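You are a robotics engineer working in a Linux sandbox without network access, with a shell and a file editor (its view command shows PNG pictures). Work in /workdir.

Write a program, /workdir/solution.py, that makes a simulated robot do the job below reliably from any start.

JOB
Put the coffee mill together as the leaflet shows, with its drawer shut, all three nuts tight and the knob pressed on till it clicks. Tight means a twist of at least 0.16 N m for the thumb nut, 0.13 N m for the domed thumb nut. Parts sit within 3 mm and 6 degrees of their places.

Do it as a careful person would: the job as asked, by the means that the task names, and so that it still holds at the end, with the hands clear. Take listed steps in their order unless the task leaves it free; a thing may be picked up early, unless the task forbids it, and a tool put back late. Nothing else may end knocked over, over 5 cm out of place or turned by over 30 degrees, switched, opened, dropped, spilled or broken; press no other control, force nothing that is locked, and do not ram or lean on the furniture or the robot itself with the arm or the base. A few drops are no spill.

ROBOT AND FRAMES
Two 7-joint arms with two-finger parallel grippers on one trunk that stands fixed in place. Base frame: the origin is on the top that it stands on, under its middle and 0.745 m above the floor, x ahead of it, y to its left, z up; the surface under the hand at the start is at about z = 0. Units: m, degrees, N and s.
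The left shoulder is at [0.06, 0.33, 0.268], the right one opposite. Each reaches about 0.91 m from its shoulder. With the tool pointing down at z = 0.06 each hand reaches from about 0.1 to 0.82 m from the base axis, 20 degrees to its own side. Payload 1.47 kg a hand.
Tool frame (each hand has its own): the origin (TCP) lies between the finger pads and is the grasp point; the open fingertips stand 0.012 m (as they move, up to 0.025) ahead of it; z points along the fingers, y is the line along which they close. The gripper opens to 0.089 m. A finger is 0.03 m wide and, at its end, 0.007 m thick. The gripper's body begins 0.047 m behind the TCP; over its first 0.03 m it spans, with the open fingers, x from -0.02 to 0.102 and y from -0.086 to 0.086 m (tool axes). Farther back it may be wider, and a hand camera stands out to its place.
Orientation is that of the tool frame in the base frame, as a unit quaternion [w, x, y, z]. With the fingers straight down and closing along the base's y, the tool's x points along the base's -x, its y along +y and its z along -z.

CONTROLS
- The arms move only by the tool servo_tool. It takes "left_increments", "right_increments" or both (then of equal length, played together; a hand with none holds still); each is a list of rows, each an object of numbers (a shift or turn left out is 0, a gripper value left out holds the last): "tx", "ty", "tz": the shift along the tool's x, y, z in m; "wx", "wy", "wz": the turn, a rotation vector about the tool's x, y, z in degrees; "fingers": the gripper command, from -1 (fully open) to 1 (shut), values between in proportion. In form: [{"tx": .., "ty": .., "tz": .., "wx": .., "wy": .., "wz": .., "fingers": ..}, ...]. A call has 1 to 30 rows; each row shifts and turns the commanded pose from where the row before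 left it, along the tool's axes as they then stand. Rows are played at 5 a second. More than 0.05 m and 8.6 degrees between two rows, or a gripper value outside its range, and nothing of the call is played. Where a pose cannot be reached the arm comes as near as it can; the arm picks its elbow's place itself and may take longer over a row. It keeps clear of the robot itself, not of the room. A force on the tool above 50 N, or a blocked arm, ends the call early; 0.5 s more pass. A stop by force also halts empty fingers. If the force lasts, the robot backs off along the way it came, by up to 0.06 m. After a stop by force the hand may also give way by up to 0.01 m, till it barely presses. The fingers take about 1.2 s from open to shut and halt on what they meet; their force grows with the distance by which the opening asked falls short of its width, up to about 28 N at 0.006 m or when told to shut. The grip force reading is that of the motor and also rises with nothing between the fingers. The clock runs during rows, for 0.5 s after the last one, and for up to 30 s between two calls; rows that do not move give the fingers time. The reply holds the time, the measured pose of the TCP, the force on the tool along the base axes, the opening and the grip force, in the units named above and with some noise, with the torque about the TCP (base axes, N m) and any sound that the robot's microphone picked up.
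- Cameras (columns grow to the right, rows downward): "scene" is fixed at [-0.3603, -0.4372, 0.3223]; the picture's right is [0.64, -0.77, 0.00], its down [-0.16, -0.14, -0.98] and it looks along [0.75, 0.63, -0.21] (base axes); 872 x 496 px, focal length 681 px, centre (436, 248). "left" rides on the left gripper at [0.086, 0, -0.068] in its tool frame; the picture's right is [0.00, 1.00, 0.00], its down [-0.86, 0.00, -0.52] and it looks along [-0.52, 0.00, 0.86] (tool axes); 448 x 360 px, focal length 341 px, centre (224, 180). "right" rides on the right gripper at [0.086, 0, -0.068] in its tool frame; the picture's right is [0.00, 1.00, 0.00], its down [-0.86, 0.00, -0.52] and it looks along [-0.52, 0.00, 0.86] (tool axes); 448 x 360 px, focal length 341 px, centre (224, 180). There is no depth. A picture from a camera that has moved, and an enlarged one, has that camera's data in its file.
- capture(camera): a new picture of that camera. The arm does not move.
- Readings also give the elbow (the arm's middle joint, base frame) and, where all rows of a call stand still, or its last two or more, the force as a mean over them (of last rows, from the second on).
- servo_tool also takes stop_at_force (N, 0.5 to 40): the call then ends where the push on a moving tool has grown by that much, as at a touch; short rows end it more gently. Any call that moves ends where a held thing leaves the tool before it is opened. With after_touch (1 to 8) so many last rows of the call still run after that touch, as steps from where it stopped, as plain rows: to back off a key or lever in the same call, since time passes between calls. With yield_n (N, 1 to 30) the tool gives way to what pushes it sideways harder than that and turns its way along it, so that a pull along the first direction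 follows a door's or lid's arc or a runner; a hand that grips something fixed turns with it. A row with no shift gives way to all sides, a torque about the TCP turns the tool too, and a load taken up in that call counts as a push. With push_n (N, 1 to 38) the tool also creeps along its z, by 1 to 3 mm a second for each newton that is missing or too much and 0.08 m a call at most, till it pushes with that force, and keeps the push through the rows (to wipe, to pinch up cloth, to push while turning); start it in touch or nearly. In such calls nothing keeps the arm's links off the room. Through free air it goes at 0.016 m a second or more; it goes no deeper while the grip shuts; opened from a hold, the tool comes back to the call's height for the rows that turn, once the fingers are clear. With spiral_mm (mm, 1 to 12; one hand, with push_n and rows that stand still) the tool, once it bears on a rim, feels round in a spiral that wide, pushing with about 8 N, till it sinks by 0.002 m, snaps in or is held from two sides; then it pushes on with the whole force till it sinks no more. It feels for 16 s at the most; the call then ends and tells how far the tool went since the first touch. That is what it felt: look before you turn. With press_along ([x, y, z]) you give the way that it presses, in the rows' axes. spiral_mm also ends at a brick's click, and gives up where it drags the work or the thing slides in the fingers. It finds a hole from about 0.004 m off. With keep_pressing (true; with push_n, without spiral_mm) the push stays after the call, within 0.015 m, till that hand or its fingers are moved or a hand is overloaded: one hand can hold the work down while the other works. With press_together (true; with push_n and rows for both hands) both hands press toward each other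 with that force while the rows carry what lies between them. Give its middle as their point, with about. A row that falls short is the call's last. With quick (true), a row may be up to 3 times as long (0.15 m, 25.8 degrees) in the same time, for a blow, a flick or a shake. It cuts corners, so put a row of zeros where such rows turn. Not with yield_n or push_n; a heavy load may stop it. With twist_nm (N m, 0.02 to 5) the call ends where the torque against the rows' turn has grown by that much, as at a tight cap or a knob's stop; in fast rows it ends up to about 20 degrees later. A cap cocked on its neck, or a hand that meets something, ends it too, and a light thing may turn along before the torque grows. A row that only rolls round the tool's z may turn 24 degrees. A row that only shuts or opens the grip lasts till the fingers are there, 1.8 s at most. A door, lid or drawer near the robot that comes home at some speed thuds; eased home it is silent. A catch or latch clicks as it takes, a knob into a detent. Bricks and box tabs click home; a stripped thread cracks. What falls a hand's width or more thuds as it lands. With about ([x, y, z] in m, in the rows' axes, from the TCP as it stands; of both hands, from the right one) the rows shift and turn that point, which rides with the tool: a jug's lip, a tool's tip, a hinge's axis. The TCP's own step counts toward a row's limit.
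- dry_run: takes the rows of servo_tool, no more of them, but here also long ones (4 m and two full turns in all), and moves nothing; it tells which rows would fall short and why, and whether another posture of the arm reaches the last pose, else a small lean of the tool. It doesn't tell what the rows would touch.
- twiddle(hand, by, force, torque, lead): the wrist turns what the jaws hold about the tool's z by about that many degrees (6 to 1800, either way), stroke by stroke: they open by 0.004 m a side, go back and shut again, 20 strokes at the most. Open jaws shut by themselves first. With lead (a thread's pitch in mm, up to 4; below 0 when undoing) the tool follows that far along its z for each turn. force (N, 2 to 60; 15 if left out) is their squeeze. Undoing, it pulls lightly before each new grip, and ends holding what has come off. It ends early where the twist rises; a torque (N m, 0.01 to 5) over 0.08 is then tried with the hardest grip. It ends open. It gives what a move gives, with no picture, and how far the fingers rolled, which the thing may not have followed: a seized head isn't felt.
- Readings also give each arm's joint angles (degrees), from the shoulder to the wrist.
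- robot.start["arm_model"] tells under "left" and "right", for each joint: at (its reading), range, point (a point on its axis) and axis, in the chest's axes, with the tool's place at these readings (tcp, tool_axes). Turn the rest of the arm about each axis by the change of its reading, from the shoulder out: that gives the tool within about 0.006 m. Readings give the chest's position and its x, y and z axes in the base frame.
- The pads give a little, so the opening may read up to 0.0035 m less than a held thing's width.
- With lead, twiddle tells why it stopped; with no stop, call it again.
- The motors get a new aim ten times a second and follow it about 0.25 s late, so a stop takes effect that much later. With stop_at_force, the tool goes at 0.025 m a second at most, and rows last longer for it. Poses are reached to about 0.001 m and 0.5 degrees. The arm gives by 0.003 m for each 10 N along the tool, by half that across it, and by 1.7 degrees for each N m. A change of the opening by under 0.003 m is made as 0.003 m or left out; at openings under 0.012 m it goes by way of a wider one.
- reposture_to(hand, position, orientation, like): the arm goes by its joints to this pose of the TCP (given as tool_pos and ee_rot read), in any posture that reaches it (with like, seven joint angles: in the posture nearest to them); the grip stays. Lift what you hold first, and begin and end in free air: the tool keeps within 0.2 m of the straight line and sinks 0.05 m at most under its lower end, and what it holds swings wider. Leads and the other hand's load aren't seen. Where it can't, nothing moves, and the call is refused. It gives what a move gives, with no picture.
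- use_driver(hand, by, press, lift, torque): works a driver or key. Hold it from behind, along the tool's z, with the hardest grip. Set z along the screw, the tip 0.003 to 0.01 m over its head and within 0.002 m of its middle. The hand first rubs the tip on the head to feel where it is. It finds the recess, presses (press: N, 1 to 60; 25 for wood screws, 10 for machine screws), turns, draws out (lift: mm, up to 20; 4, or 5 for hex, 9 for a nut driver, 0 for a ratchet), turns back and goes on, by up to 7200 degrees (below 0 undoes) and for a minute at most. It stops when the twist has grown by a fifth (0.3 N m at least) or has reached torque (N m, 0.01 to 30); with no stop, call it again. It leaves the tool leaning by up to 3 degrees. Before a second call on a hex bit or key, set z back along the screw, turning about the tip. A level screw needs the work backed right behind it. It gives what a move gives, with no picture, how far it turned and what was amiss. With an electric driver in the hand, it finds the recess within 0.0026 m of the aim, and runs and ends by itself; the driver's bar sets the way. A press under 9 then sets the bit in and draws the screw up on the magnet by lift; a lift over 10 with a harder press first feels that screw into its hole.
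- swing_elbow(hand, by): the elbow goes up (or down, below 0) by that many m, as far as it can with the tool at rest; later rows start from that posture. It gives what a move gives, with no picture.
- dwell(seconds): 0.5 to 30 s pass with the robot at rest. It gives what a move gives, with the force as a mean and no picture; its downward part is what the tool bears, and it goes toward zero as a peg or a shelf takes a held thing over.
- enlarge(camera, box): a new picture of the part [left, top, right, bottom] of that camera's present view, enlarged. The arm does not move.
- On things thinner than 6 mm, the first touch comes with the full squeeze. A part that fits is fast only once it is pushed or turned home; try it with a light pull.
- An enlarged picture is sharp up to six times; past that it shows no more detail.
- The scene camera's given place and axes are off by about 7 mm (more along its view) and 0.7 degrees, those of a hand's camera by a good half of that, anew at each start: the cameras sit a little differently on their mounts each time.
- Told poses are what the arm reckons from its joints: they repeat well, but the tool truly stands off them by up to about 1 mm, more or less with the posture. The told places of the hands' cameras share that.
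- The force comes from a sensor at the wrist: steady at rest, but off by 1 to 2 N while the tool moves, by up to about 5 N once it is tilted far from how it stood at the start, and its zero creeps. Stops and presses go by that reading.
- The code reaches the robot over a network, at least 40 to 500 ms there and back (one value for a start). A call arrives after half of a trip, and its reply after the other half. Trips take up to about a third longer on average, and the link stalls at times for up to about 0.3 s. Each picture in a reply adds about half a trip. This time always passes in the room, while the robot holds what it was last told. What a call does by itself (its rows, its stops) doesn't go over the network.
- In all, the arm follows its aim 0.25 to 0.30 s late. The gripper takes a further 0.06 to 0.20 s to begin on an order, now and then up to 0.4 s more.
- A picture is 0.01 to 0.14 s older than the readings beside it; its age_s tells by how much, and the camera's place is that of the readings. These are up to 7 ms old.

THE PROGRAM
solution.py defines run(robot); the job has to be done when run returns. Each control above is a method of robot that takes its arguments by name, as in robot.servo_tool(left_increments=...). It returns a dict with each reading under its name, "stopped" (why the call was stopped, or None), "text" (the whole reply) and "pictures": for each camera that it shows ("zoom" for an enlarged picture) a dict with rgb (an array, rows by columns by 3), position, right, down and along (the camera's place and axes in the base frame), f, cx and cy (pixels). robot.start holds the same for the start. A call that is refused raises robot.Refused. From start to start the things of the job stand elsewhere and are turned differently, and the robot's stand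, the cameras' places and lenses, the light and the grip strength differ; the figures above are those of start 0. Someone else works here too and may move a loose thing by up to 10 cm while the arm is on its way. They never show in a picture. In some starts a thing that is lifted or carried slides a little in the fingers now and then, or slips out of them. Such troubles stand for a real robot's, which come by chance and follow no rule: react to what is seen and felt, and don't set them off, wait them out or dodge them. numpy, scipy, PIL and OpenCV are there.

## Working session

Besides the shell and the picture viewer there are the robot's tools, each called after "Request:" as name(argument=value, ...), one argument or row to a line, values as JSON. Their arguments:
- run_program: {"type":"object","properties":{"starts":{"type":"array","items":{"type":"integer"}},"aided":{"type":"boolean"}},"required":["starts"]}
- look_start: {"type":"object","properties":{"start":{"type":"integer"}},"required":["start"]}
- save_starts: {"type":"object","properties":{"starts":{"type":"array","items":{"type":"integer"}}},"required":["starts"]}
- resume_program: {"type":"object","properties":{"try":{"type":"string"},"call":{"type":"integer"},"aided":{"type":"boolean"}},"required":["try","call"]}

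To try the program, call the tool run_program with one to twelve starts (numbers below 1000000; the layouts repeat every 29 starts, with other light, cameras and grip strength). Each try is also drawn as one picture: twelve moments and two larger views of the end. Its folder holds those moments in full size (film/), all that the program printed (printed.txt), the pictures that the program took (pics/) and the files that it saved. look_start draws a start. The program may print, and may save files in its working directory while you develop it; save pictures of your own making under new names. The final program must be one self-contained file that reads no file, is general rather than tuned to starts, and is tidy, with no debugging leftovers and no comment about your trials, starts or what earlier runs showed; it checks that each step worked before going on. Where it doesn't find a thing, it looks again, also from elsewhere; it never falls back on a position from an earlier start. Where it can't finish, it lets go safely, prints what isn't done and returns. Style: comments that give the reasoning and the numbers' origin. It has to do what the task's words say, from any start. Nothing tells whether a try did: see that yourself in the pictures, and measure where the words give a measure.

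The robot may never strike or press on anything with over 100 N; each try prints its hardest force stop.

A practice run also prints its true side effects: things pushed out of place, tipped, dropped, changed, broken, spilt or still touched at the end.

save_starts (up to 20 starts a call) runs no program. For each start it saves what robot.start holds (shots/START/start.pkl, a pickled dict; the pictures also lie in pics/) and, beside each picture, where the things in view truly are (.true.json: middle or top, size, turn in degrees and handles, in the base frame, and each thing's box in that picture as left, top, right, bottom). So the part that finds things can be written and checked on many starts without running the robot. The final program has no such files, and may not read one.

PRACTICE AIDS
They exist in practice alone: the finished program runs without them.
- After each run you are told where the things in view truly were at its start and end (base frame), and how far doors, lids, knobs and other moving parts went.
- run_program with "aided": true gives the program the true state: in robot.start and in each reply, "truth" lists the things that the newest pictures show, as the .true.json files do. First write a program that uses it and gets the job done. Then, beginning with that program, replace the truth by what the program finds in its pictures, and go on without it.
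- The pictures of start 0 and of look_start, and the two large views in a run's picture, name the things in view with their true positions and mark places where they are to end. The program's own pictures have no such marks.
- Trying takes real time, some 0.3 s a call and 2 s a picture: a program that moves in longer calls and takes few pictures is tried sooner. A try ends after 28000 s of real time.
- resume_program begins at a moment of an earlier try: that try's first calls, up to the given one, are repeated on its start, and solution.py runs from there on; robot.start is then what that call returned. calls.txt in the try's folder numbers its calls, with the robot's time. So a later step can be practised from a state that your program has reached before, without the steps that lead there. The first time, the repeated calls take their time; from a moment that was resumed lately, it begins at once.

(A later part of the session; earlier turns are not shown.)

```bash
cd /workdir; sed -n 254,330p src/h_job.py
```

```text
        sure, pose = likeliest((agreement(SQUARE, pose, pictures, blockers, 0.2), pose) for pose in poses)
        trace("square", (pose - spindle.pose)[:3, 3], [(round(heading(p[:, 0]) % 90), round(agreement(SQUARE, p, pictures, blockers, 0.2), 2)) for p in poses], show=(pictures, [(SQUARE, pose)]))
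        if sure < 0.4:
            self.look_at_mill(self.hand_for(spindle.middle), spindle.middle, 60)
            raise Setback("the spindle's square wasn't made out")
        spindle.pose = pose
        return wrap(-heading(self.in_mill(spindle)[:, 0]), 90)

    def set_square(self):
        """The crank has 10 degrees of play on the square, so half of that is near enough."""
        for _ in range(3):
            by = self.measure_square()
            if abs(by) < 5:
                return
            grip = self.spindle.pose @ shift(z=93) @ DOWN @ shift(z=-tip_ahead(6.6))
            tools = [grip @ turn(Z, spin) for spin in (0, 90, 180, 270)]
            ways = [[tool @ shift(z=-30), tool, tool @ turn(Z, -by)] for tool in tools]
            hand, (above, tool, _) = self.begin(ways, 20, [self.spindle])
            hand.align(above)
            hand.feel(tool, 5.0, 5.0)
            hand.align(tool)
            hand.open_to(0)
            hand.move(hand.pose @ turn(Z, -by))
            hand.open_to(20)
            hand.move(hand.pose @ shift(z=-STAND_OFF), step=12.0)
            self.spindle.pose = self.spindle.pose @ turn(Z, by)
        raise Setback("the spindle's square doesn't stay as it is turned")

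    # ---- work with an empty hand ----

    def best_way(self, ways, opening, touched, hands=None, also=()):
        """Of several ways (lists of tool poses) for an empty hand the best, as its cost, the hand and the way."""
        solids, points = self.scene.solids(*touched) + list(also), hull(round(opening))
        options = [(max(touched[0].awkwardness(hand, way[0]), *map(hand.strain, way)), hand, way)
                   for way in ways for hand in hands or self.hands]
        best = (np.inf, None, None)
        for cost, hand, way in sorted(options, key=lambda option: option[0]):
            if cost < best[0]:
                sweep = np.vstack([apply(p, points) for a, b in zip(way, way[1:]) for p in between(a, b, 10)])
                cost += tightness(gap(sweep, solids, 5))
                if cost < best[0] and all(hand.fits(pose, solids) for pose in (shift(z=45) @ way[0], *way)):
                    best = cost, hand, way
        return best

    def begin(self, ways, opening, touched, hands=None):
        """Brings a hand to the start of the best of the ways."""
        _, hand, way = self.best_way(ways, opening, touched, hands)
        if not hand:
            raise Setback(f"no hand can get at the {touched[0].name}")
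        if not hands:
            self.park(self.other(hand))
        hand.open_to(opening)
        touched[0].failures.append((hand, way[0]))
        self.travel(hand, way[0])
        touched[0].failures.pop()
        return hand, way

    def shut_drawer(self, drawer):
        """Pushes on the drawer's knob with the side of the shut fingers."""
        case = self.scene.case
        drawer.due = shift(-CASE_HALF, 0, PLINTH_TOP)
        out, inward = -CASE_HALF - (inv(case.pose) @ drawer.pose)[0, 3], case.pose[:3, 0]
        knob = case.pose @ drawer.due @ shift(-23.8, 0, 21.4)
        ways = []
        for lean, aside, spin in itertools.product((0, -15, -30, 15), (0, -20, 20), range(0, 360, 30)):
            tool = turn(X, aside) @ turn(Y, lean) @ turn(Z, spin) @ DOWN @ shift(z=8 - tip_ahead(0))
            points = apply(tool, hull(0))
            tool = knob @ shift(-points[norm(points[:, 1:], axis=1) < 7, 0].max()) @ tool
            ways.append([shift(along * inward) @ tool for along in (-out - 10, 2.0)])
        hand, (_, end) = self.begin(ways, 0, [drawer])
        hand.feel(end, 10.0)
        trace("pushed", hand.name, hand.pose[:3, 3] - end[:3, 3], hand.read("wrist_force"))
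        drawer.pose = shift(min(0.0, (hand.pose - end)[:3, 3] @ inward + 2.0) * inward) @ case.pose @ drawer.due
        hand.move(shift(-8 * inward) @ hand.pose, step=8.0)
        hand.move(shift(-10 * inward + 70 * Z) @ hand.pose)
        hand.open_to(FULL_OPEN)
        return None
```

```bash
cd /workdir; sed -n 1,330p src/g_work.py
```

```text
# ---------------------------------------------------------------------------------------------
# The two hands in the scene: getting about, looking, picking up and putting down.
# ---------------------------------------------------------------------------------------------
class Bench:
    def __init__(self, robot):
        readings = dict(robot.start)
        self.hands = [Hand(robot, name, readings) for name in ("right", "left")]
        self.scene = Scene(kit(), [hand.shoulder for hand in self.hands])

    def other(self, hand):
        return self.hands[hand is self.hands[0]]

    def hand_for(self, point):
        """The hand on whose side of the case the point lies."""
        return self.hands[int(point[1] > self.scene.case.pose[1, 3])]

    def round_about(self, hand, *but):
        return self.scene.solids(hand.part, *but) + self.other(hand).solids()

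    # ---- getting about ----

    def routes(self, hand, goal, free):
        """Ways to the goal, the lower ones first: straight up, by the joints through some postures, and straight down.

        Long straight moves would wind the spare joint up little by little, till the arm sticks.
        """
        def above(end, top):
            # Where something overhangs, or the robot itself is near, the way up or down goes aslant.
            for slant in 0.4 * max(0.0, top - end[2, 3]) * np.array([0 * X, X, -X, Y, -Y]):
                pose = shift(slant) @ raised(end, top)
                if all(map(free, between(end, pose, 18))):
                    if hand.reaches(pose) if end is start else hand.fits(pose, []):
                        return pose
            return None

        @functools.cache
        def ends(top):
            over = above(goal, top)
            return None if over is None else above(start, top), over

        start = hand.pose
        lowest_top = min(start[2, 3], goal[2, 3])
        if norm(start[:2, 3] - goal[:2, 3]) > 130:
            # On a long way a load is kept low, in case it falls, but above the cloths.
            lowest_top = max(lowest_top, 120 if hand.part else CRUISING)
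        tops = [*lowest_top + np.array([0, 30, 65, 110, 160, 220, 290]), start[2, 3]]
        for unwind, top in itertools.product((False, True), tops):
            up, over = ends(top)
            if up is None:
                continue
            # The robot has said that it gets up there, so a joint at its end is made up for by the others.
            first, last = hand.joints.solve(up, hand.read("joint angles"), margin=-30), hand.plain_posture(over)
            if first is not None:
                # With the upper arm upright, the first and third joints can undo each other.
                upright = [[first[0] + k * first[2], 0, (1 - k) * first[2], 100, 0, 80, first[6]] for k in (0, 1)]
                yield up, np.array([first, *upright * unwind, last])

    def travel(self, hand, goal):
        """Takes the hand, with what it holds, to the goal by the first way that is free."""
        points, solids, ends = hand.points(), self.round_about(hand), (hand.pose, goal)
        room = [gap(apply(end, points), solids) for end in ends]

        def free(pose):
            # Close to the ends the way can't be wider than it is there.
            away = [norm(pose[:2, 3] - end[:2, 3]) + 2 * apart(pose, end)[1] for end in ends]
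            need = min(20, *(min(r - 1, r / 2, 5) + 0.3 * a for r, a in zip(room, away))) - 0.5
            return gap(apply(pose, points), solids, need + 1) > need

        far, turned = apart(*ends)
        if far < 130 and turned < 20 and all(map(free, between(*ends, 15))) and hand.reaches(goal):
            return hand.move(goal, 25.0)
        refusals = 0
        for up, postures in self.routes(hand, goal, free):
            across = np.vstack([np.linspace(a, b, int(norm(b - a) / 4) + 2) for a, b in zip(postures, postures[1:])])
            way = map(hand.joints.forward, across)
            if refusals < 4 and all(map(free, way)) and all(hand.keeps_off(angles, solids) for angles in across[1:-1]):
                if apart(hand.pose, up)[0] > 3:
                    hand.move(up, 25.0 if hand.part else 40.0)
                if not all(map(hand.reposture, postures[1:])):
                    refusals += 1
                    trace("refused", postures)
                elif apart(hand.pose, goal)[0] < 3:
                    return None
                elif hand.reaches(goal):
                    return self.descend(hand, goal)
                else:
                    break
        raise Setback(f"the {hand.name} hand has no free way", lambda: self.ease(hand))

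    def descend(self, hand, goal):
        """The last of the way down is felt, since something may have been moved there."""
        start, back = hand.pose, (hand.pose - goal)[:3, 3]
        low = np.clip(130 - apply(goal, hand.points())[:, 2].min(), 0, back[2])
        low *= low > 10
        if back[2] > low + 3:
            hand.move(shift(back * low / back[2]) @ goal, 25.0 if hand.part else 40.0)
        if low and hand.feel(goal, 8.0, 5.0):
            hand.move(raised(start, CRUISING), 25.0)
            raise Setback("a hand met something on its way down", lambda: self.take_stock(goal[:3, 3]))

    def ease(self, hand):
        """Moves a hand that is stuck a little toward an easier pose, from where other ways open up."""
        start, points, solids = hand.pose, hand.points(), self.round_about(hand)
        need = min(5, gap(apply(start, points), solids)) - 1
        steps = itertools.product((0, -40, 40), (0, -40, 40), (25, 0), (0, -40, 40))
        goals = [shift(x, y, z) @ start @ turn(Z, roll) for x, y, z, roll in steps if x or y or z or roll]
        for goal in sorted(goals, key=hand.strain):
            way = np.vstack([apply(pose, points) for pose in between(start, goal, 10)])
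            if gap(way, solids) > need and hand.keeps_off(hand.near_posture(goal), solids):
                if hand.reaches(goal):
                    return hand.move(goal, 15.0)
        return None

    def park(self, hand):
        if apart(hand.pose, hand.parking)[0] > 20:
            self.travel(hand, hand.parking)

    # ---- looking ----

    def view(self, hand, target, distance, bearing, pitch, unlike=(), blockers=(), watching=False):
        """Brings the camera about so far from the target, from another side than the pictures `unlike`.

        The other hand goes out of the way first, unless what it holds is to be watched.
        """
        other, options = self.other(hand), []
        if watching:
            around, bearings, pitches = apply(other.part.pose, other.part.shape.skin[:30]), 36, (0, -14, 14, 26)
        else:
            around, bearings, pitches = target + 12.0 * np.array([X, -X, Y, -Y, Z]), 18, (0, -14, 14)
            self.park(other)
        for farther, round_by, steeper in itertools.product((0, 50, -40), range(-180, 180, 360 // bearings), pitches):
            tool = camera_pose(target, distance + farther, bearing + round_by, pitch + steeper)
            eye = (tool @ CAMERA)[:3, 3]
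            cost = 0.6 * hand.strain(tool) + (steeper / 20) ** 2 + (farther / 70) ** 2
            cost += (round_by / (200 if watching else 70)) ** 2
            cost += sum((max(0, 38 - angle(eye - target, p.eye - target)) / 9) ** 2 for p in unlike)
            options.append((cost, tool, eye))
        options = [option for option in sorted(options, key=lambda o: o[0])[:5 * bearings] if option[0] < np.inf]

        def hidden(eye):
            behind = [shape.hides(apply(inv(at), around), apply(inv(at), eye)) for shape, at in blockers]
            return 20 * np.any(behind, axis=0).mean() ** 1.5

        tries, other_arm = 0, other.joints.bones(other.read("joint angles"))
        for _, tool, _ in sorted(options, key=lambda o: o[0] + hidden(o[2])):
            if tries < 8 and gap(apply(tool, hand.points()), self.round_about(hand), 30) > 25:
                try:
                    if hand.keeps_from(tool, other_arm):
                        return self.travel(hand, tool)
                except Setback:
                    tries += 1
        raise Setback(f"the {hand.name} hand finds no place to look from", lambda: self.ease(hand))

    def look_twice(self, hand, shots, blockers, watching=False):
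        """For each shot (target, radius), enlarged pictures from two sides.

        A part in the other hand is seen from low down, where that hand hides least of it.
        """
        (point, radius), views = shots[0], []
        for _ in range(2):
            self.view(hand, point, max(250, 2.6 * radius), twist_of(hand.pose), 35 if watching else 59,
                      [pictures[0] for pictures in views], blockers, watching)
            views.append([hand.look(*shot) for shot in shots])
        return [list(series) for series in zip(*views)]

    def look_closer(self, point, radius, blockers=None):
        blockers = self.scene.blockers() if blockers is None else blockers
        return self.look_twice(self.hand_for(point), [(point, radius)], blockers)[0]

    def look_sideways(self, hand, shots):
        """Pictures (target, radius) from where the hand is and from either side, without turning it.

        Seen like this, what is left of the camera's error is the same for a part and for its seat.
        """
        home, pictures = hand.pose, [[hand.look(*shot)] for shot in shots]
        points, solids = hand.points(), self.round_about(hand)
        for aside in (1, -1):
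            for offset in ((0, 50, -10), (0, 45, -45), (-30, 30, -40), (30, 20, -50)):
                goal = home @ shift(*np.multiply(offset, (1, aside, 1)))
                way = np.vstack([apply(pose, points) for pose in between(hand.pose, goal, 15)[1:]])
                if hand.keeps_off(hand.near_posture(goal), solids) and gap(way, solids) > 6:
                    hand.move(goal, within=np.inf)  # a picture is as good from wherever the arm gets to
                    for series, shot in zip(pictures, shots):
                        series.append(hand.look(*shot))
                    break
        self.travel(hand, home)
        return pictures

    def survey(self, distance=340, pitch=75, rows=(230, 450)):
        """Whole pictures of all the table within reach, each hand taking its side."""
        pictures = {}
        for hand, columns in zip(self.hands, ((-370, -230, -90, 50), (520, 380, 240, 100))):
            pictures[hand] = []
            for i, y in enumerate(columns):
                for x in rows[::1 if i % 2 else -1]:
                    target = np.array([x, y, 0.0])
                    bearing = heading(target - hand.shoulder) + 45 * hand.side
                    self.view(hand, target, distance, hand.side * max(0, hand.side * bearing), pitch)
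                    pictures[hand].append(hand.look())
        return pictures

    def get_bearings(self):
        """Surveys the table and finds out how the hands' cameras sit."""
        pictures, tips = self.survey(), {}
        for hand in self.hands[::-1]:
            hand.wood = wood_colour(pictures[hand])
            self.view(hand, np.array([230.0, 90.0, 0.0]), 380, 30 * hand.side, 59)
            shots = [hand.look(apply(hand.pose, (0, y, 0)), 27) for y in (-48, 48)]
            hand.open_to(30)
            hand.wait(0.2)
            shots.append(hand.look(apply(hand.pose, (0, 0, 10)), 30))
            hand.open_to(FULL_OPEN)
            tips[hand] = [(pose, picture) for picture in shots for _, pose in picture.blockers]
            for picture in shots:
                picture.blockers = []
            hand.mount = rough_mount(tips[hand])
            for picture in pictures[hand]:
                picture.wood = hand.wood
                picture.set_mount(hand.mount)
        everything = sum(pictures.values(), [])
        if not self.scene.find_case(everything):
            raise Setback("the case wasn't found")
        for hand in self.hands:
            top, of_case = apply(self.scene.case.pose, (0, 0, CASE_TOP)), []
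            for distance, bearing, pitch in ((230, 0, 59), (370, 0, 70), (330, 70, 50), (270, 140, 70)):
                self.view(hand, top, distance, hand.side * bearing, pitch)
                of_case.append(hand.look(top, 120))
            self.scene.case.pose, hand.mount = calibrate(hand.mount, self.scene.case.pose, of_case, tips[hand])
            trace("mount", hand.name, hand.mount[:3, 3], rotvec(hand.mount), self.scene.case.pose[:3, 3], agreement(CASE, self.scene.case.pose, of_case))
            for picture in pictures[hand]:
                picture.set_mount(hand.mount)
        self.scene.find_surroundings(everything)
        self.scene.find_parts(everything, self.look_closer)
        self.scene.find_heaps()

    def look_on_mill(self, part, point):
        """Looks for a part that has come to lie on the mill: at that point, and where its colours show."""
        shape, tilts = part.shape, (0, 40 if part.shape.period else 180)
        pictures = self.look_closer(apply(self.scene.case.pose, 110 * Z), 105, [])
        self.measure_case(pictures)
        blockers = self.scene.blockers()
        levels = [stuff_maps(pictures, height, blockers) for height in (CASE_TOP + 8, 115, 138)]
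        for maps in levels:
            maps[~footprint(CASE, self.scene.case.pose, 10)] = 0
        for spot in (None, *spots(shape, levels, 3)):
            if spot is not None:
                point = apply(guesses(shape, spot, pictures, tilts, blockers, heights=(60, 160))[0], shape.middle)
            heights = point[2] - shape.radius - 12, point[2] + 12
            close = self.look_closer(point, shape.radius + 18)
            sure, pose = recognise(shape, point[:2], close, tilts, blockers, heights)
            trace("on mill", part.name, point, round(sure, 2), show=(close, [(shape, pose)]))
            if sure > 0.5:
                part.pose = pose
                return True
        return False

    def look_round(self, point):
        """Whole pictures of the table round that point, from three sides."""
        hand, pictures = self.hand_for(point), []
        for _ in range(3):
            self.view(hand, point * [1, 1, 0], 400, twist_of(hand.pose), 72, pictures)
            pictures.append(hand.look())
        return pictures

    def take_stock(self, point):
        """Checks the places of the case and the loose parts near that point, and finds those that have been moved."""
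        scene, pictures = self.scene, self.look_round(point)
        if norm(scene.case.pose[:2, 3] - point[:2]) < 260:
            top = apply(scene.case.pose, CASE_TOP * Z)
            if not self.measure_case(self.look_closer(top, 110, [])):
                self.look_for(scene.case, top)
        for part in scene.parts:
            if part.pose is None or part.due is not None or any(hand.part is part for hand in self.hands):
                continue
            blockers = scene.blockers(part)
            views = best_views(pictures, part.middle, blockers)
            if views and settle(part.shape, [part.pose], views, blockers, (2, 2, 2, 3, 3, 3))[0] < 0.35:
                part.lose()
        scene.find_parts(pictures, self.look_closer)

    def look_for(self, thing, point):
        """Finds a part, or the case, that isn't where it was: first round that point, then all over the table."""
        scene = self.scene
        over_mill = thing is not scene.case and norm(point[:2] - scene.case.pose[:2, 3]) < 130 and point[2] > 60
        for survey in (None, (340, 75, (230, 450)), (400, 62, (190, 490))):
            pictures = sum(self.survey(*survey).values(), []) if survey else self.look_round(point)
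            if thing is scene.case and scene.find_case(pictures):
                return
            if over_mill and not survey and self.look_on_mill(thing, point):
                return
            scene.find_parts(pictures, self.look_closer)
            if thing is not scene.case and thing.pose is not None:
                return
        raise Lost(f"the {thing.name} is nowhere to be seen")

    def measure(self, part, pictures, slack=None, start=None):
        """Fits a part anew, from its known pose or from `start`, and gives the belief with the pose."""
        shape, blockers, start = part.shape, self.scene.blockers(part), part.pose if start is None else start
        pose = fit(shape, start, pictures, (4, 3, 2, 1.5, 1.2, 0.8, 0.6), slack, blockers)
        pose = levelled(shape, pose, pictures, blockers)
        sure = agreement(shape, pose, pictures, blockers)
        if not shape.period:
            # Any turn of a round part on its axis is an accident of the fit.
            pose[:3, :3] = (turn(swing(part.pose[:3, 2], pose[:3, 2])) @ part.pose)[:3, :3]
        return sure, pose

    def measure_case(self, pictures, *but):
        """Fits the case anew, and with it all that is on it.  Tells whether it is still about where it was."""
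        scene = self.scene
        blockers = scene.blockers(scene.case, *but)
        pose = fit(CASE, scene.case.pose, pictures, (6, 4, 3, 2, 1.2, 0.8, 0.6), (5, 5, 2, 0.1, 0.1, 3), blockers)
        sure = agreement(CASE, pose, pictures, blockers)
        trace("case", round(sure, 2), (pose - scene.case.pose)[:3, 3], rotvec(pose @ inv(scene.case.pose))[2], show=(pictures, [(CASE, pose)]))
        if sure > 0.45:
            scene.move_mill(pose)
        return sure > 0.45

    def find_case_again(self):
        self.look_for(self.scene.case, apply(self.scene.case.pose, CASE_TOP * Z))
        raise Setback("the case has moved")

    def look_at_mill(self, hand, focus, radius):
        """Measures the case from where the empty hand is, and gives enlarged pictures of the focus."""
        shots = [(focus, radius), (apply(self.scene.case.pose, CASE_TOP * Z), 110)]
        close, wide = self.look_sideways(hand, shots)
        if not self.measure_case(wide) and not self.measure_case(self.look_closer(*shots[1], [])):
            self.find_case_again()
        return close

    # ---- picking up ----
```

```bash
cd /workdir; sed -n 330,600p src/g_work.py
```

```text
    # ---- picking up ----

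    def pick(self, part, plan):
        hand, shape, part.pose = plan.hand, part.shape, plan.start
        trace("plan", part.name, plan.hand.name, round(plan.cost, 1), "tilt", round(angle((part.pose @ plan.grip)[:3, 2], -Z)), "grip", plan.grip[:3, 3], plan.spread)
        part.failures.append((hand, part.pose @ plan.grip))
        self.park(self.other(hand))
        self.travel(hand, part.pose @ plan.grip @ shift(z=-STAND_OFF))
        hand.open_to(plan.width + plan.spread)
        pictures, = self.look_sideways(hand, [(part.middle, shape.radius + 8)])
        # A round part may have rolled a little, which is farther than fitting alone would follow it.
        shifts = lattice(2.5, (-15, 15), (-15, 15), (0, 0))
        rolled = shift(shifts[scan(shape, part.pose, shifts, pictures, 2.0, self.scene.blockers(part)).argmax()])
        sure, pose = likeliest(self.measure(part, pictures, None, start) for start in (part.pose, rolled @ part.pose))
        trace("before pick", round(sure, 2), apply(pose, shape.middle) - part.middle, round(tilt_of(pose), 1), show=(pictures, [(shape, pose)]))
        tool = pose @ plan.grip
        far, turned = apart(tool, part.pose @ plan.grip)
        part.pose = pose
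        if sure < 0.45 or far > 6 or turned > 10:
            part.failures.pop()
            part.pose = self.scene.rested(shape, pose)
            if sure < 0.45:
                part.lose()
            raise Setback(f"the {part.name} isn't where it was")
        hand.move(tool @ shift(z=-STAND_OFF), step=15.0)
        blocked = hand.feel(tool, 6.0, 5.0)
        if apart(hand.pose, tool)[0] < (2 if blocked else 5):
            hand.align(hand.pose @ shift(z=-0.7) if blocked else tool)
            hand.open_to(0)
            hand.wait(0.2)
        trace("gripped", blocked, hand.opening, plan.width, hand.read("wrist_force"))
        # The pads give by up to 3.5 mm.
        if not max(plan.width - 4.5, 0.4) < hand.opening < plan.width + 2.5:
            hand.open_to(plan.width + plan.spread)
            hand.move(hand.pose @ shift(z=-STAND_OFF), step=15.0)
            raise Setback(f"the grip on the {part.name} failed")
        # The shutting fingers draw the part to their middle.
        hand.hold = shift(y=-(inv(hand.pose) @ tool)[1, 3]) @ inv(hand.pose) @ pose
        hand.part, hand.gripped, hand.doubt = part, hand.opening, False
        hand.last_seen = self.see_in_hand(hand, hand.hold, slack=(2, 1, 2, 3, 6, 3))
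        part.failures.pop()
        hand.move(shift(z=20) @ hand.pose, step=8.0)

    def see_in_hand(self, hand, near, slack=(2, 0.2, 2, 0.5, 6, 1)):
        """The belief in the held part's pose as the hand's camera shows it, and that pose in the tool frame.

        Between flat pads a part mostly slides in their plane, and swings round the line across them.
        """
        shape = hand.part.shape
        picture = hand.look(apply(hand.pose @ near, shape.middle), shape.radius + 10)
        tool = picture.tool
        picture.blockers = fingers(tool, hand.opening) + self.scene.blockers(hand.part)
        pose = fit(shape, tool @ near, [picture], (2.5, 1.5, 1, 0.6, 0.4, 0.3), slack, (), tool[:3, :3])
        sure = agreement(shape, pose, [picture])
        trace("in hand", round(sure, 2), apply(inv(tool) @ pose, shape.middle) - apply(near, shape.middle), rotvec(inv(tool) @ pose @ inv(near)), show=([picture], [(shape, pose)]))
        return sure, inv(tool) @ pose

    def has_slid(self, hand):
        """Whether the held part looks otherwise than before.  One picture places it to about 0.7 mm and 1.5 degrees."""
        sure_before, before = hand.last_seen
        sure, seen = self.see_in_hand(hand, before)
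        centre = shift(hand.part.shape.middle)
        far, turned = apart(seen @ centre, before @ centre)
        return sure < 0.85 * sure_before or far > 1.5 or turned > 3.5

    def watch(self, hand, shots):
        """Measures with the other hand's camera how the part is held, and gives that camera's pictures of the shots.

        What is left of that camera's error is then the same for the part and for its seat.
        """
        part, shape, tool = hand.part, hand.part.shape, hand.pose
        blockers, shots = self.scene.blockers(part), [(part.middle, shape.radius + 25), *shots]
        series = self.look_twice(self.other(hand), shots, blockers + hand.solids(), watching=True)
        self.park(self.other(hand))
        for picture in sum(series, []):
            picture.blockers += hand.solids()
        pads, found = apply(tool, (tip_ahead(hand.opening) - 8) * Z), []
        shifts = lattice(2, (-30, 30), (0, 0), (-10, 30)) @ tool[:3, :3].T
        for swung, rolled in itertools.product(range(-40, 41, 8), (0, -8, 8) if shape.period else (0,)):
            pose = spun(part.pose, pads, tool[:3, :3] @ (0, swung, rolled))
            merit = scan(shape, pose, shifts, series[0], 1.8, blockers)
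            found.append((merit.max(), shift(shifts[merit.argmax()]) @ pose))
        starts = [part.pose] + [pose for _, pose in sorted(found, key=lambda f: -f[0])[:4]]
        sure, pose = likeliest(self.measure(part, series[0], (3, 3, 3, 6, 6, 6), start) for start in starts)
        trace("watched", round(sure, 2), (apply(pose, shape.middle) - part.middle) @ tool[:3, :3], rotvec(inv(tool) @ pose @ inv(part.pose) @ tool), show=(series[0], [(shape, pose)]))
        if sure < 0.45:
            raise Setback(f"the {part.name} wasn't made out in the fingers")
        part.pose, hand.hold = pose, inv(tool) @ pose
        hand.last_seen = self.see_in_hand(hand, hand.hold, slack=(2, 1, 2, 3, 6, 3))
        return series[1:]

    # ---- putting down ----

    def hover(self, hand, seat, index):
        """Brings the held part over its seat, and measures both.

        It comes in so high that a part which has slid down in the fingers still clears the mill.
        """
        def go(step):
            self.travel(hand, seat.pose(index, step) @ inv(hand.hold))

        scene, part, planned = self.scene, hand.part, hand.hold
        go(seat.way[0])
        if seat.base not in scene.mill:
            return
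        shots = [(seat.pose(index)[:3, 3], part.shape.radius + 12), (apply(scene.case.pose, CASE_TOP * Z), 110)]
        hand.doubt = hand.doubt or self.has_slid(hand)
        if not hand.doubt:
            go(seat.way[1])
            close, wide = self.look_sideways(hand, shots)
            hand.doubt = not self.measure_case(wide, part)  # a large part may hide the case
        if hand.doubt:
            close, wide = self.watch(hand, shots)
            if not self.measure_case(wide, part):
                self.find_case_again()
        self.measure_seat(seat, close, part)
        far, turned = apart(*(hold @ shift(part.shape.middle) for hold in (hand.hold, planned)))
        if (far > 2.5 or turned > 4) and not self.planner(part).plan(seat, indices=[index]):
            raise Setback(f"the {part.name} has slid too far in the fingers")
        go(seat.way[1])

    def measure_seat(self, seat, pictures, part):
        """What is beside the base rests on it, which settles its height; from one side, height and depth look alike."""
        moved = np.zeros(3)
        for thing in (seat.base, *seat.beside):
            slack = (1, 1, 1 if thing is seat.base else 0.05, 0.01, 0.01, 2 if thing.shape in (CRANK, BRIDGE) else 0.01)
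            blockers = self.scene.blockers(thing, part)
            pose = fit(thing.shape, shift(moved) @ thing.pose, pictures, (2.5, 1.5, 1, 0.6, 0.4), slack, blockers)
            moved = (pose - thing.pose)[:3, 3]
            trace("base", thing.name, round(agreement(thing.shape, pose, pictures, blockers), 2), moved, rotvec(pose @ inv(thing.pose))[2], (inv(self.scene.case.pose) @ pose)[:3, 3], show=(pictures, [(thing.shape, pose)]))
            if thing is self.scene.case:
                self.scene.move_mill(pose)
            thing.pose = pose

    def lower(self, hand, seat, index):
        """Lowers the held part on to its seat by feel.  If it stops on the rim, it is tried round about."""
        def tool(step):
            return aside @ seat.pose(index, step) @ inv(hand.hold)

        def short():
            return (hand.pose - tool(np.eye(4)))[2, 3]

        def give_up(why):
            hand.doubt = True
            hand.move(raised(hand.pose, tool(seat.way[-2])[2, 3]), 8.0)
            raise Setback(f"the {part.name} {why}")

        part, aside, on_mill = hand.part, np.eye(4), seat.base in self.scene.mill
        hand.align(tool(seat.way[-2]))
        met = hand.feel(tool(seat.way[-1]), 4.0, 5.0)
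        if on_mill and not hand.doubt and self.has_slid(hand):
            give_up("has slid in the fingers")
        if not met:
            hand.align(tool(seat.way[-1]))
            if on_mill:
                hand.last_seen = self.see_in_hand(hand, hand.last_seen[1])
            met = hand.feel(tool(shift(z=-seat.beyond)), 4.0, 3.0)
        trace("fed", met, (hand.pose - tool(np.eye(4)))[:3, 3])
        if not on_mill:
            return
        if not part.shape.period and 0.6 * seat.rim < short() < seat.rim - 1.2:
            # It is caught in a chamfer.  Twisting turns the friction aside, so that the slope can guide it in.
            twists = 2.5 * np.cumsum([0] + [1] * 4 + [-1] * 8 + [1] * 4)
            way = [shift(z=-0.25 * i) @ spun(hand.pose, part.middle, by * Z) for i, by in enumerate(twists)]
            hand.servo(rows_along(way) + [{}, {}], stop_at_force=8.0)
            trace("twisted", (hand.pose - tool(np.eye(4)))[:3, 3], hand.read("wrist_force"))
        for by, round_by in feeling_round(part.shape, hand.doubt):
            if short() < 0.6 * seat.rim:
                break
            hand.move(shift(z=2.5) @ hand.pose)
            if self.has_slid(hand):
                break
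            aside = shift(by) @ spun(np.eye(4), apply(seat.pose(index), part.shape.middle), round_by * Z)
            hand.align(tool(shift(z=short())))
            hand.feel(tool(shift(z=-seat.beyond)), 4.0, 2.0)
            trace("felt round", by, round_by, (hand.pose - tool(np.eye(4)))[:3, 3], hand.read("wrist_force"))
        if short() > 0.6 * seat.rim:
            part.failures.append((hand, tool(None)))
            give_up("doesn't go on")
        # It is in.  What is left is to level it, or to get it past a tight spot.
        if apart(hand.pose, tool(None))[1] > 4 or short() > 2:
            hand.feel(shift(z=-1) @ tool(None), 6.0, 1.0)
            trace("home", (hand.pose - tool(None))[:3, 3], apart(hand.pose, tool(None))[1], hand.read("wrist_force"))

    def let_go(self, hand):
        part, tool = hand.part, hand.pose
        _, spread = room_to_grip(tool, hand.gripped, [], self.scene.solids(part))
        hand.part = None
        hand.open_to(hand.gripped + (spread or 7))
        hand.move(tool @ shift(z=-STAND_OFF), step=12.0)

    def planner(self, part, pose=None):
        return Planner(self.scene, self.hands, part, part.pose if pose is None else pose)

    def rests(self, part, keep_off):
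        """Ways to set the part down, each as its cost, a seat on the table, and the poses that the part settles in.

        Leaning fingers reach the table before a small part does.  Then it is let go 15 degrees askew, short
        of the 21 at which a nut on its rim tips over, or else from a little above, where it may bounce.
        A flat part that has fallen on its side is rolled back to 45 degrees or less, from where it tips upright.
        """
        def at(spot, pose, drop=0.0):
            return shift(spot + (drop - lowest(shape, pose)) * Z - apply(pose, shape.middle) * [1, 1, 0]) @ pose

        def suits(place):
            if not on_map(free, apply(place, shape.skin[:200])).all():
                return False
            # To stand the part up, a hand has to come leaning halfway over from its top.
            leaning = shift(place[:3, 3]) @ turn(Z, heading(place[:, 2])) @ turn(Y, 45)
            strains = (hand.strain(leaning @ turn(Z, spin) @ DOWN) for hand in self.hands for spin in (0, 180))
            return abs(tilt_of(place) - 90) > 45 or min(strains) < 1.6

        shape, table, tilt = part.shape, Thing("table", None, np.eye(4)), tilt_of(part.pose)
        spots_free, free = self.scene.free_spots(part, keep_off)
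        # A manner of letting go is its risk, the height of the fall, and the turns by which the part is askew.
        manners, righting = [(0.0, 0.0, [np.eye(4)])], []
        if shape in (NUT, DOME, WHEEL, RING):
            manners += [(1.0, 0.0, [turn(Y, -15), turn(Y, 15)]), (2.5, 6.0, [np.eye(4)])]
        elif shape.period and tilt > 45:
            long_axis = np.eye(3)[np.argmax(shape.high - shape.low)]
            righting = [(risk, drop, [turn(long_axis, -by), turn(long_axis, by)])
                        for risk, drop, by in ((1.0, 0.0, 35), (1.5, 6.0, 35), (2.0, 0.0, 45), (2.5, 6.0, 45))]
        standing = [np.eye(4)] * (shape is not SPINDLE)
        lying = [turn(axis, 90) for axis in ((Y, -Y, X, -X) if shape.period else (Y,))]
        vain = tilt < 45 or shape is LID  # on its side it would be no better off, or would hardly stay so
        choices = [(spots_free, standing, 0.0, manners + righting), (spots_free, lying, 5.0 * vain, manners)]
        if tilt > 135:
            # What is upside down is best turned over from a board.
            elsewhere = [spot for spot in spots_free if norm((spot - part.middle)[:2]) > 50]
            choices.append(([spot for spot in elsewhere if spot[2] > 0] or elsewhere, [turn(Y, 180)], 0.0, manners))
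        for where, attitudes, loss, allowed in choices:
            ways = itertools.product(where, any_way_round(np.eye(4)), attitudes)
            ways = [(spot, spin, pose) for spot, spin, pose in ways if suits(at(spot, spin @ pose))]
            for risk, drop, skews in allowed:
                places = [at(spot, spin @ skew @ pose, drop) for spot, spin, pose in ways for skew in skews]
                seat = Seat(table, places, [(0, 0, 35), (0, 0, 6)], beyond=0.0 if drop else 4.0)
                yield loss + risk, seat, [at(spot, spin @ pose) for spot, spin, pose in ways for _ in skews]

    def resting_plan(self, planner, keep_off, most=COSTLIEST, goal=None):
        """The best seat on the table with its plan.  If the part is to go on to a goal, that has to be possible too.

        Failing that, it will do if the part then lies much nearer to upright, or is easier to turn over.
        """
        part, best, second_best = planner.part, (None, None), (None, None)
        for extra, seat, settled in self.rests(part, keep_off):
            fresh = list(range(len(settled)))
            for _ in range(16 if part.shape.period else 6):
                plan = planner.plan(seat, most - extra, fresh)
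                if not plan:
                    break
                pose = settled[plan.index]
                fresh = [i for i in fresh if np.any(np.greater(apart(settled[i], pose), (45, 35)))]
                onward = self.planner(part, pose).plan(goal, most) if goal else plan
                if onward:
                    best, most = (seat, plan), max(plan.cost + extra, onward.cost) - 0.7
                elif not second_best[0] and not tilt_of(part.pose) - 40 < tilt_of(pose) < 135:
                    second_best = seat, plan
                if most < 4:
                    return best
        return best if best[0] or most < COSTLIEST else second_best

    def look_again(self, part):
        """A part that is set down may roll or tip, so it is looked for anew where it was let go."""
        scene, shape, middle = self.scene, part.shape, part.middle
        spot = apply(part.pose, anchor(shape))[:2]
        part.lose()
        pictures, blockers = self.look_closer(middle, shape.radius + 22), scene.blockers()
        sure, pose = recognise(shape, spot, pictures, (0, 20 if shape.period else 180), blockers)
        trace("set down", part.name, round(sure, 2), apply(pose, shape.middle) - middle, round(tilt_of(pose)), show=(pictures, [(shape, pose)]))
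        if sure > scene.SURE:
            part.pose = scene.rested(shape, pose)
```

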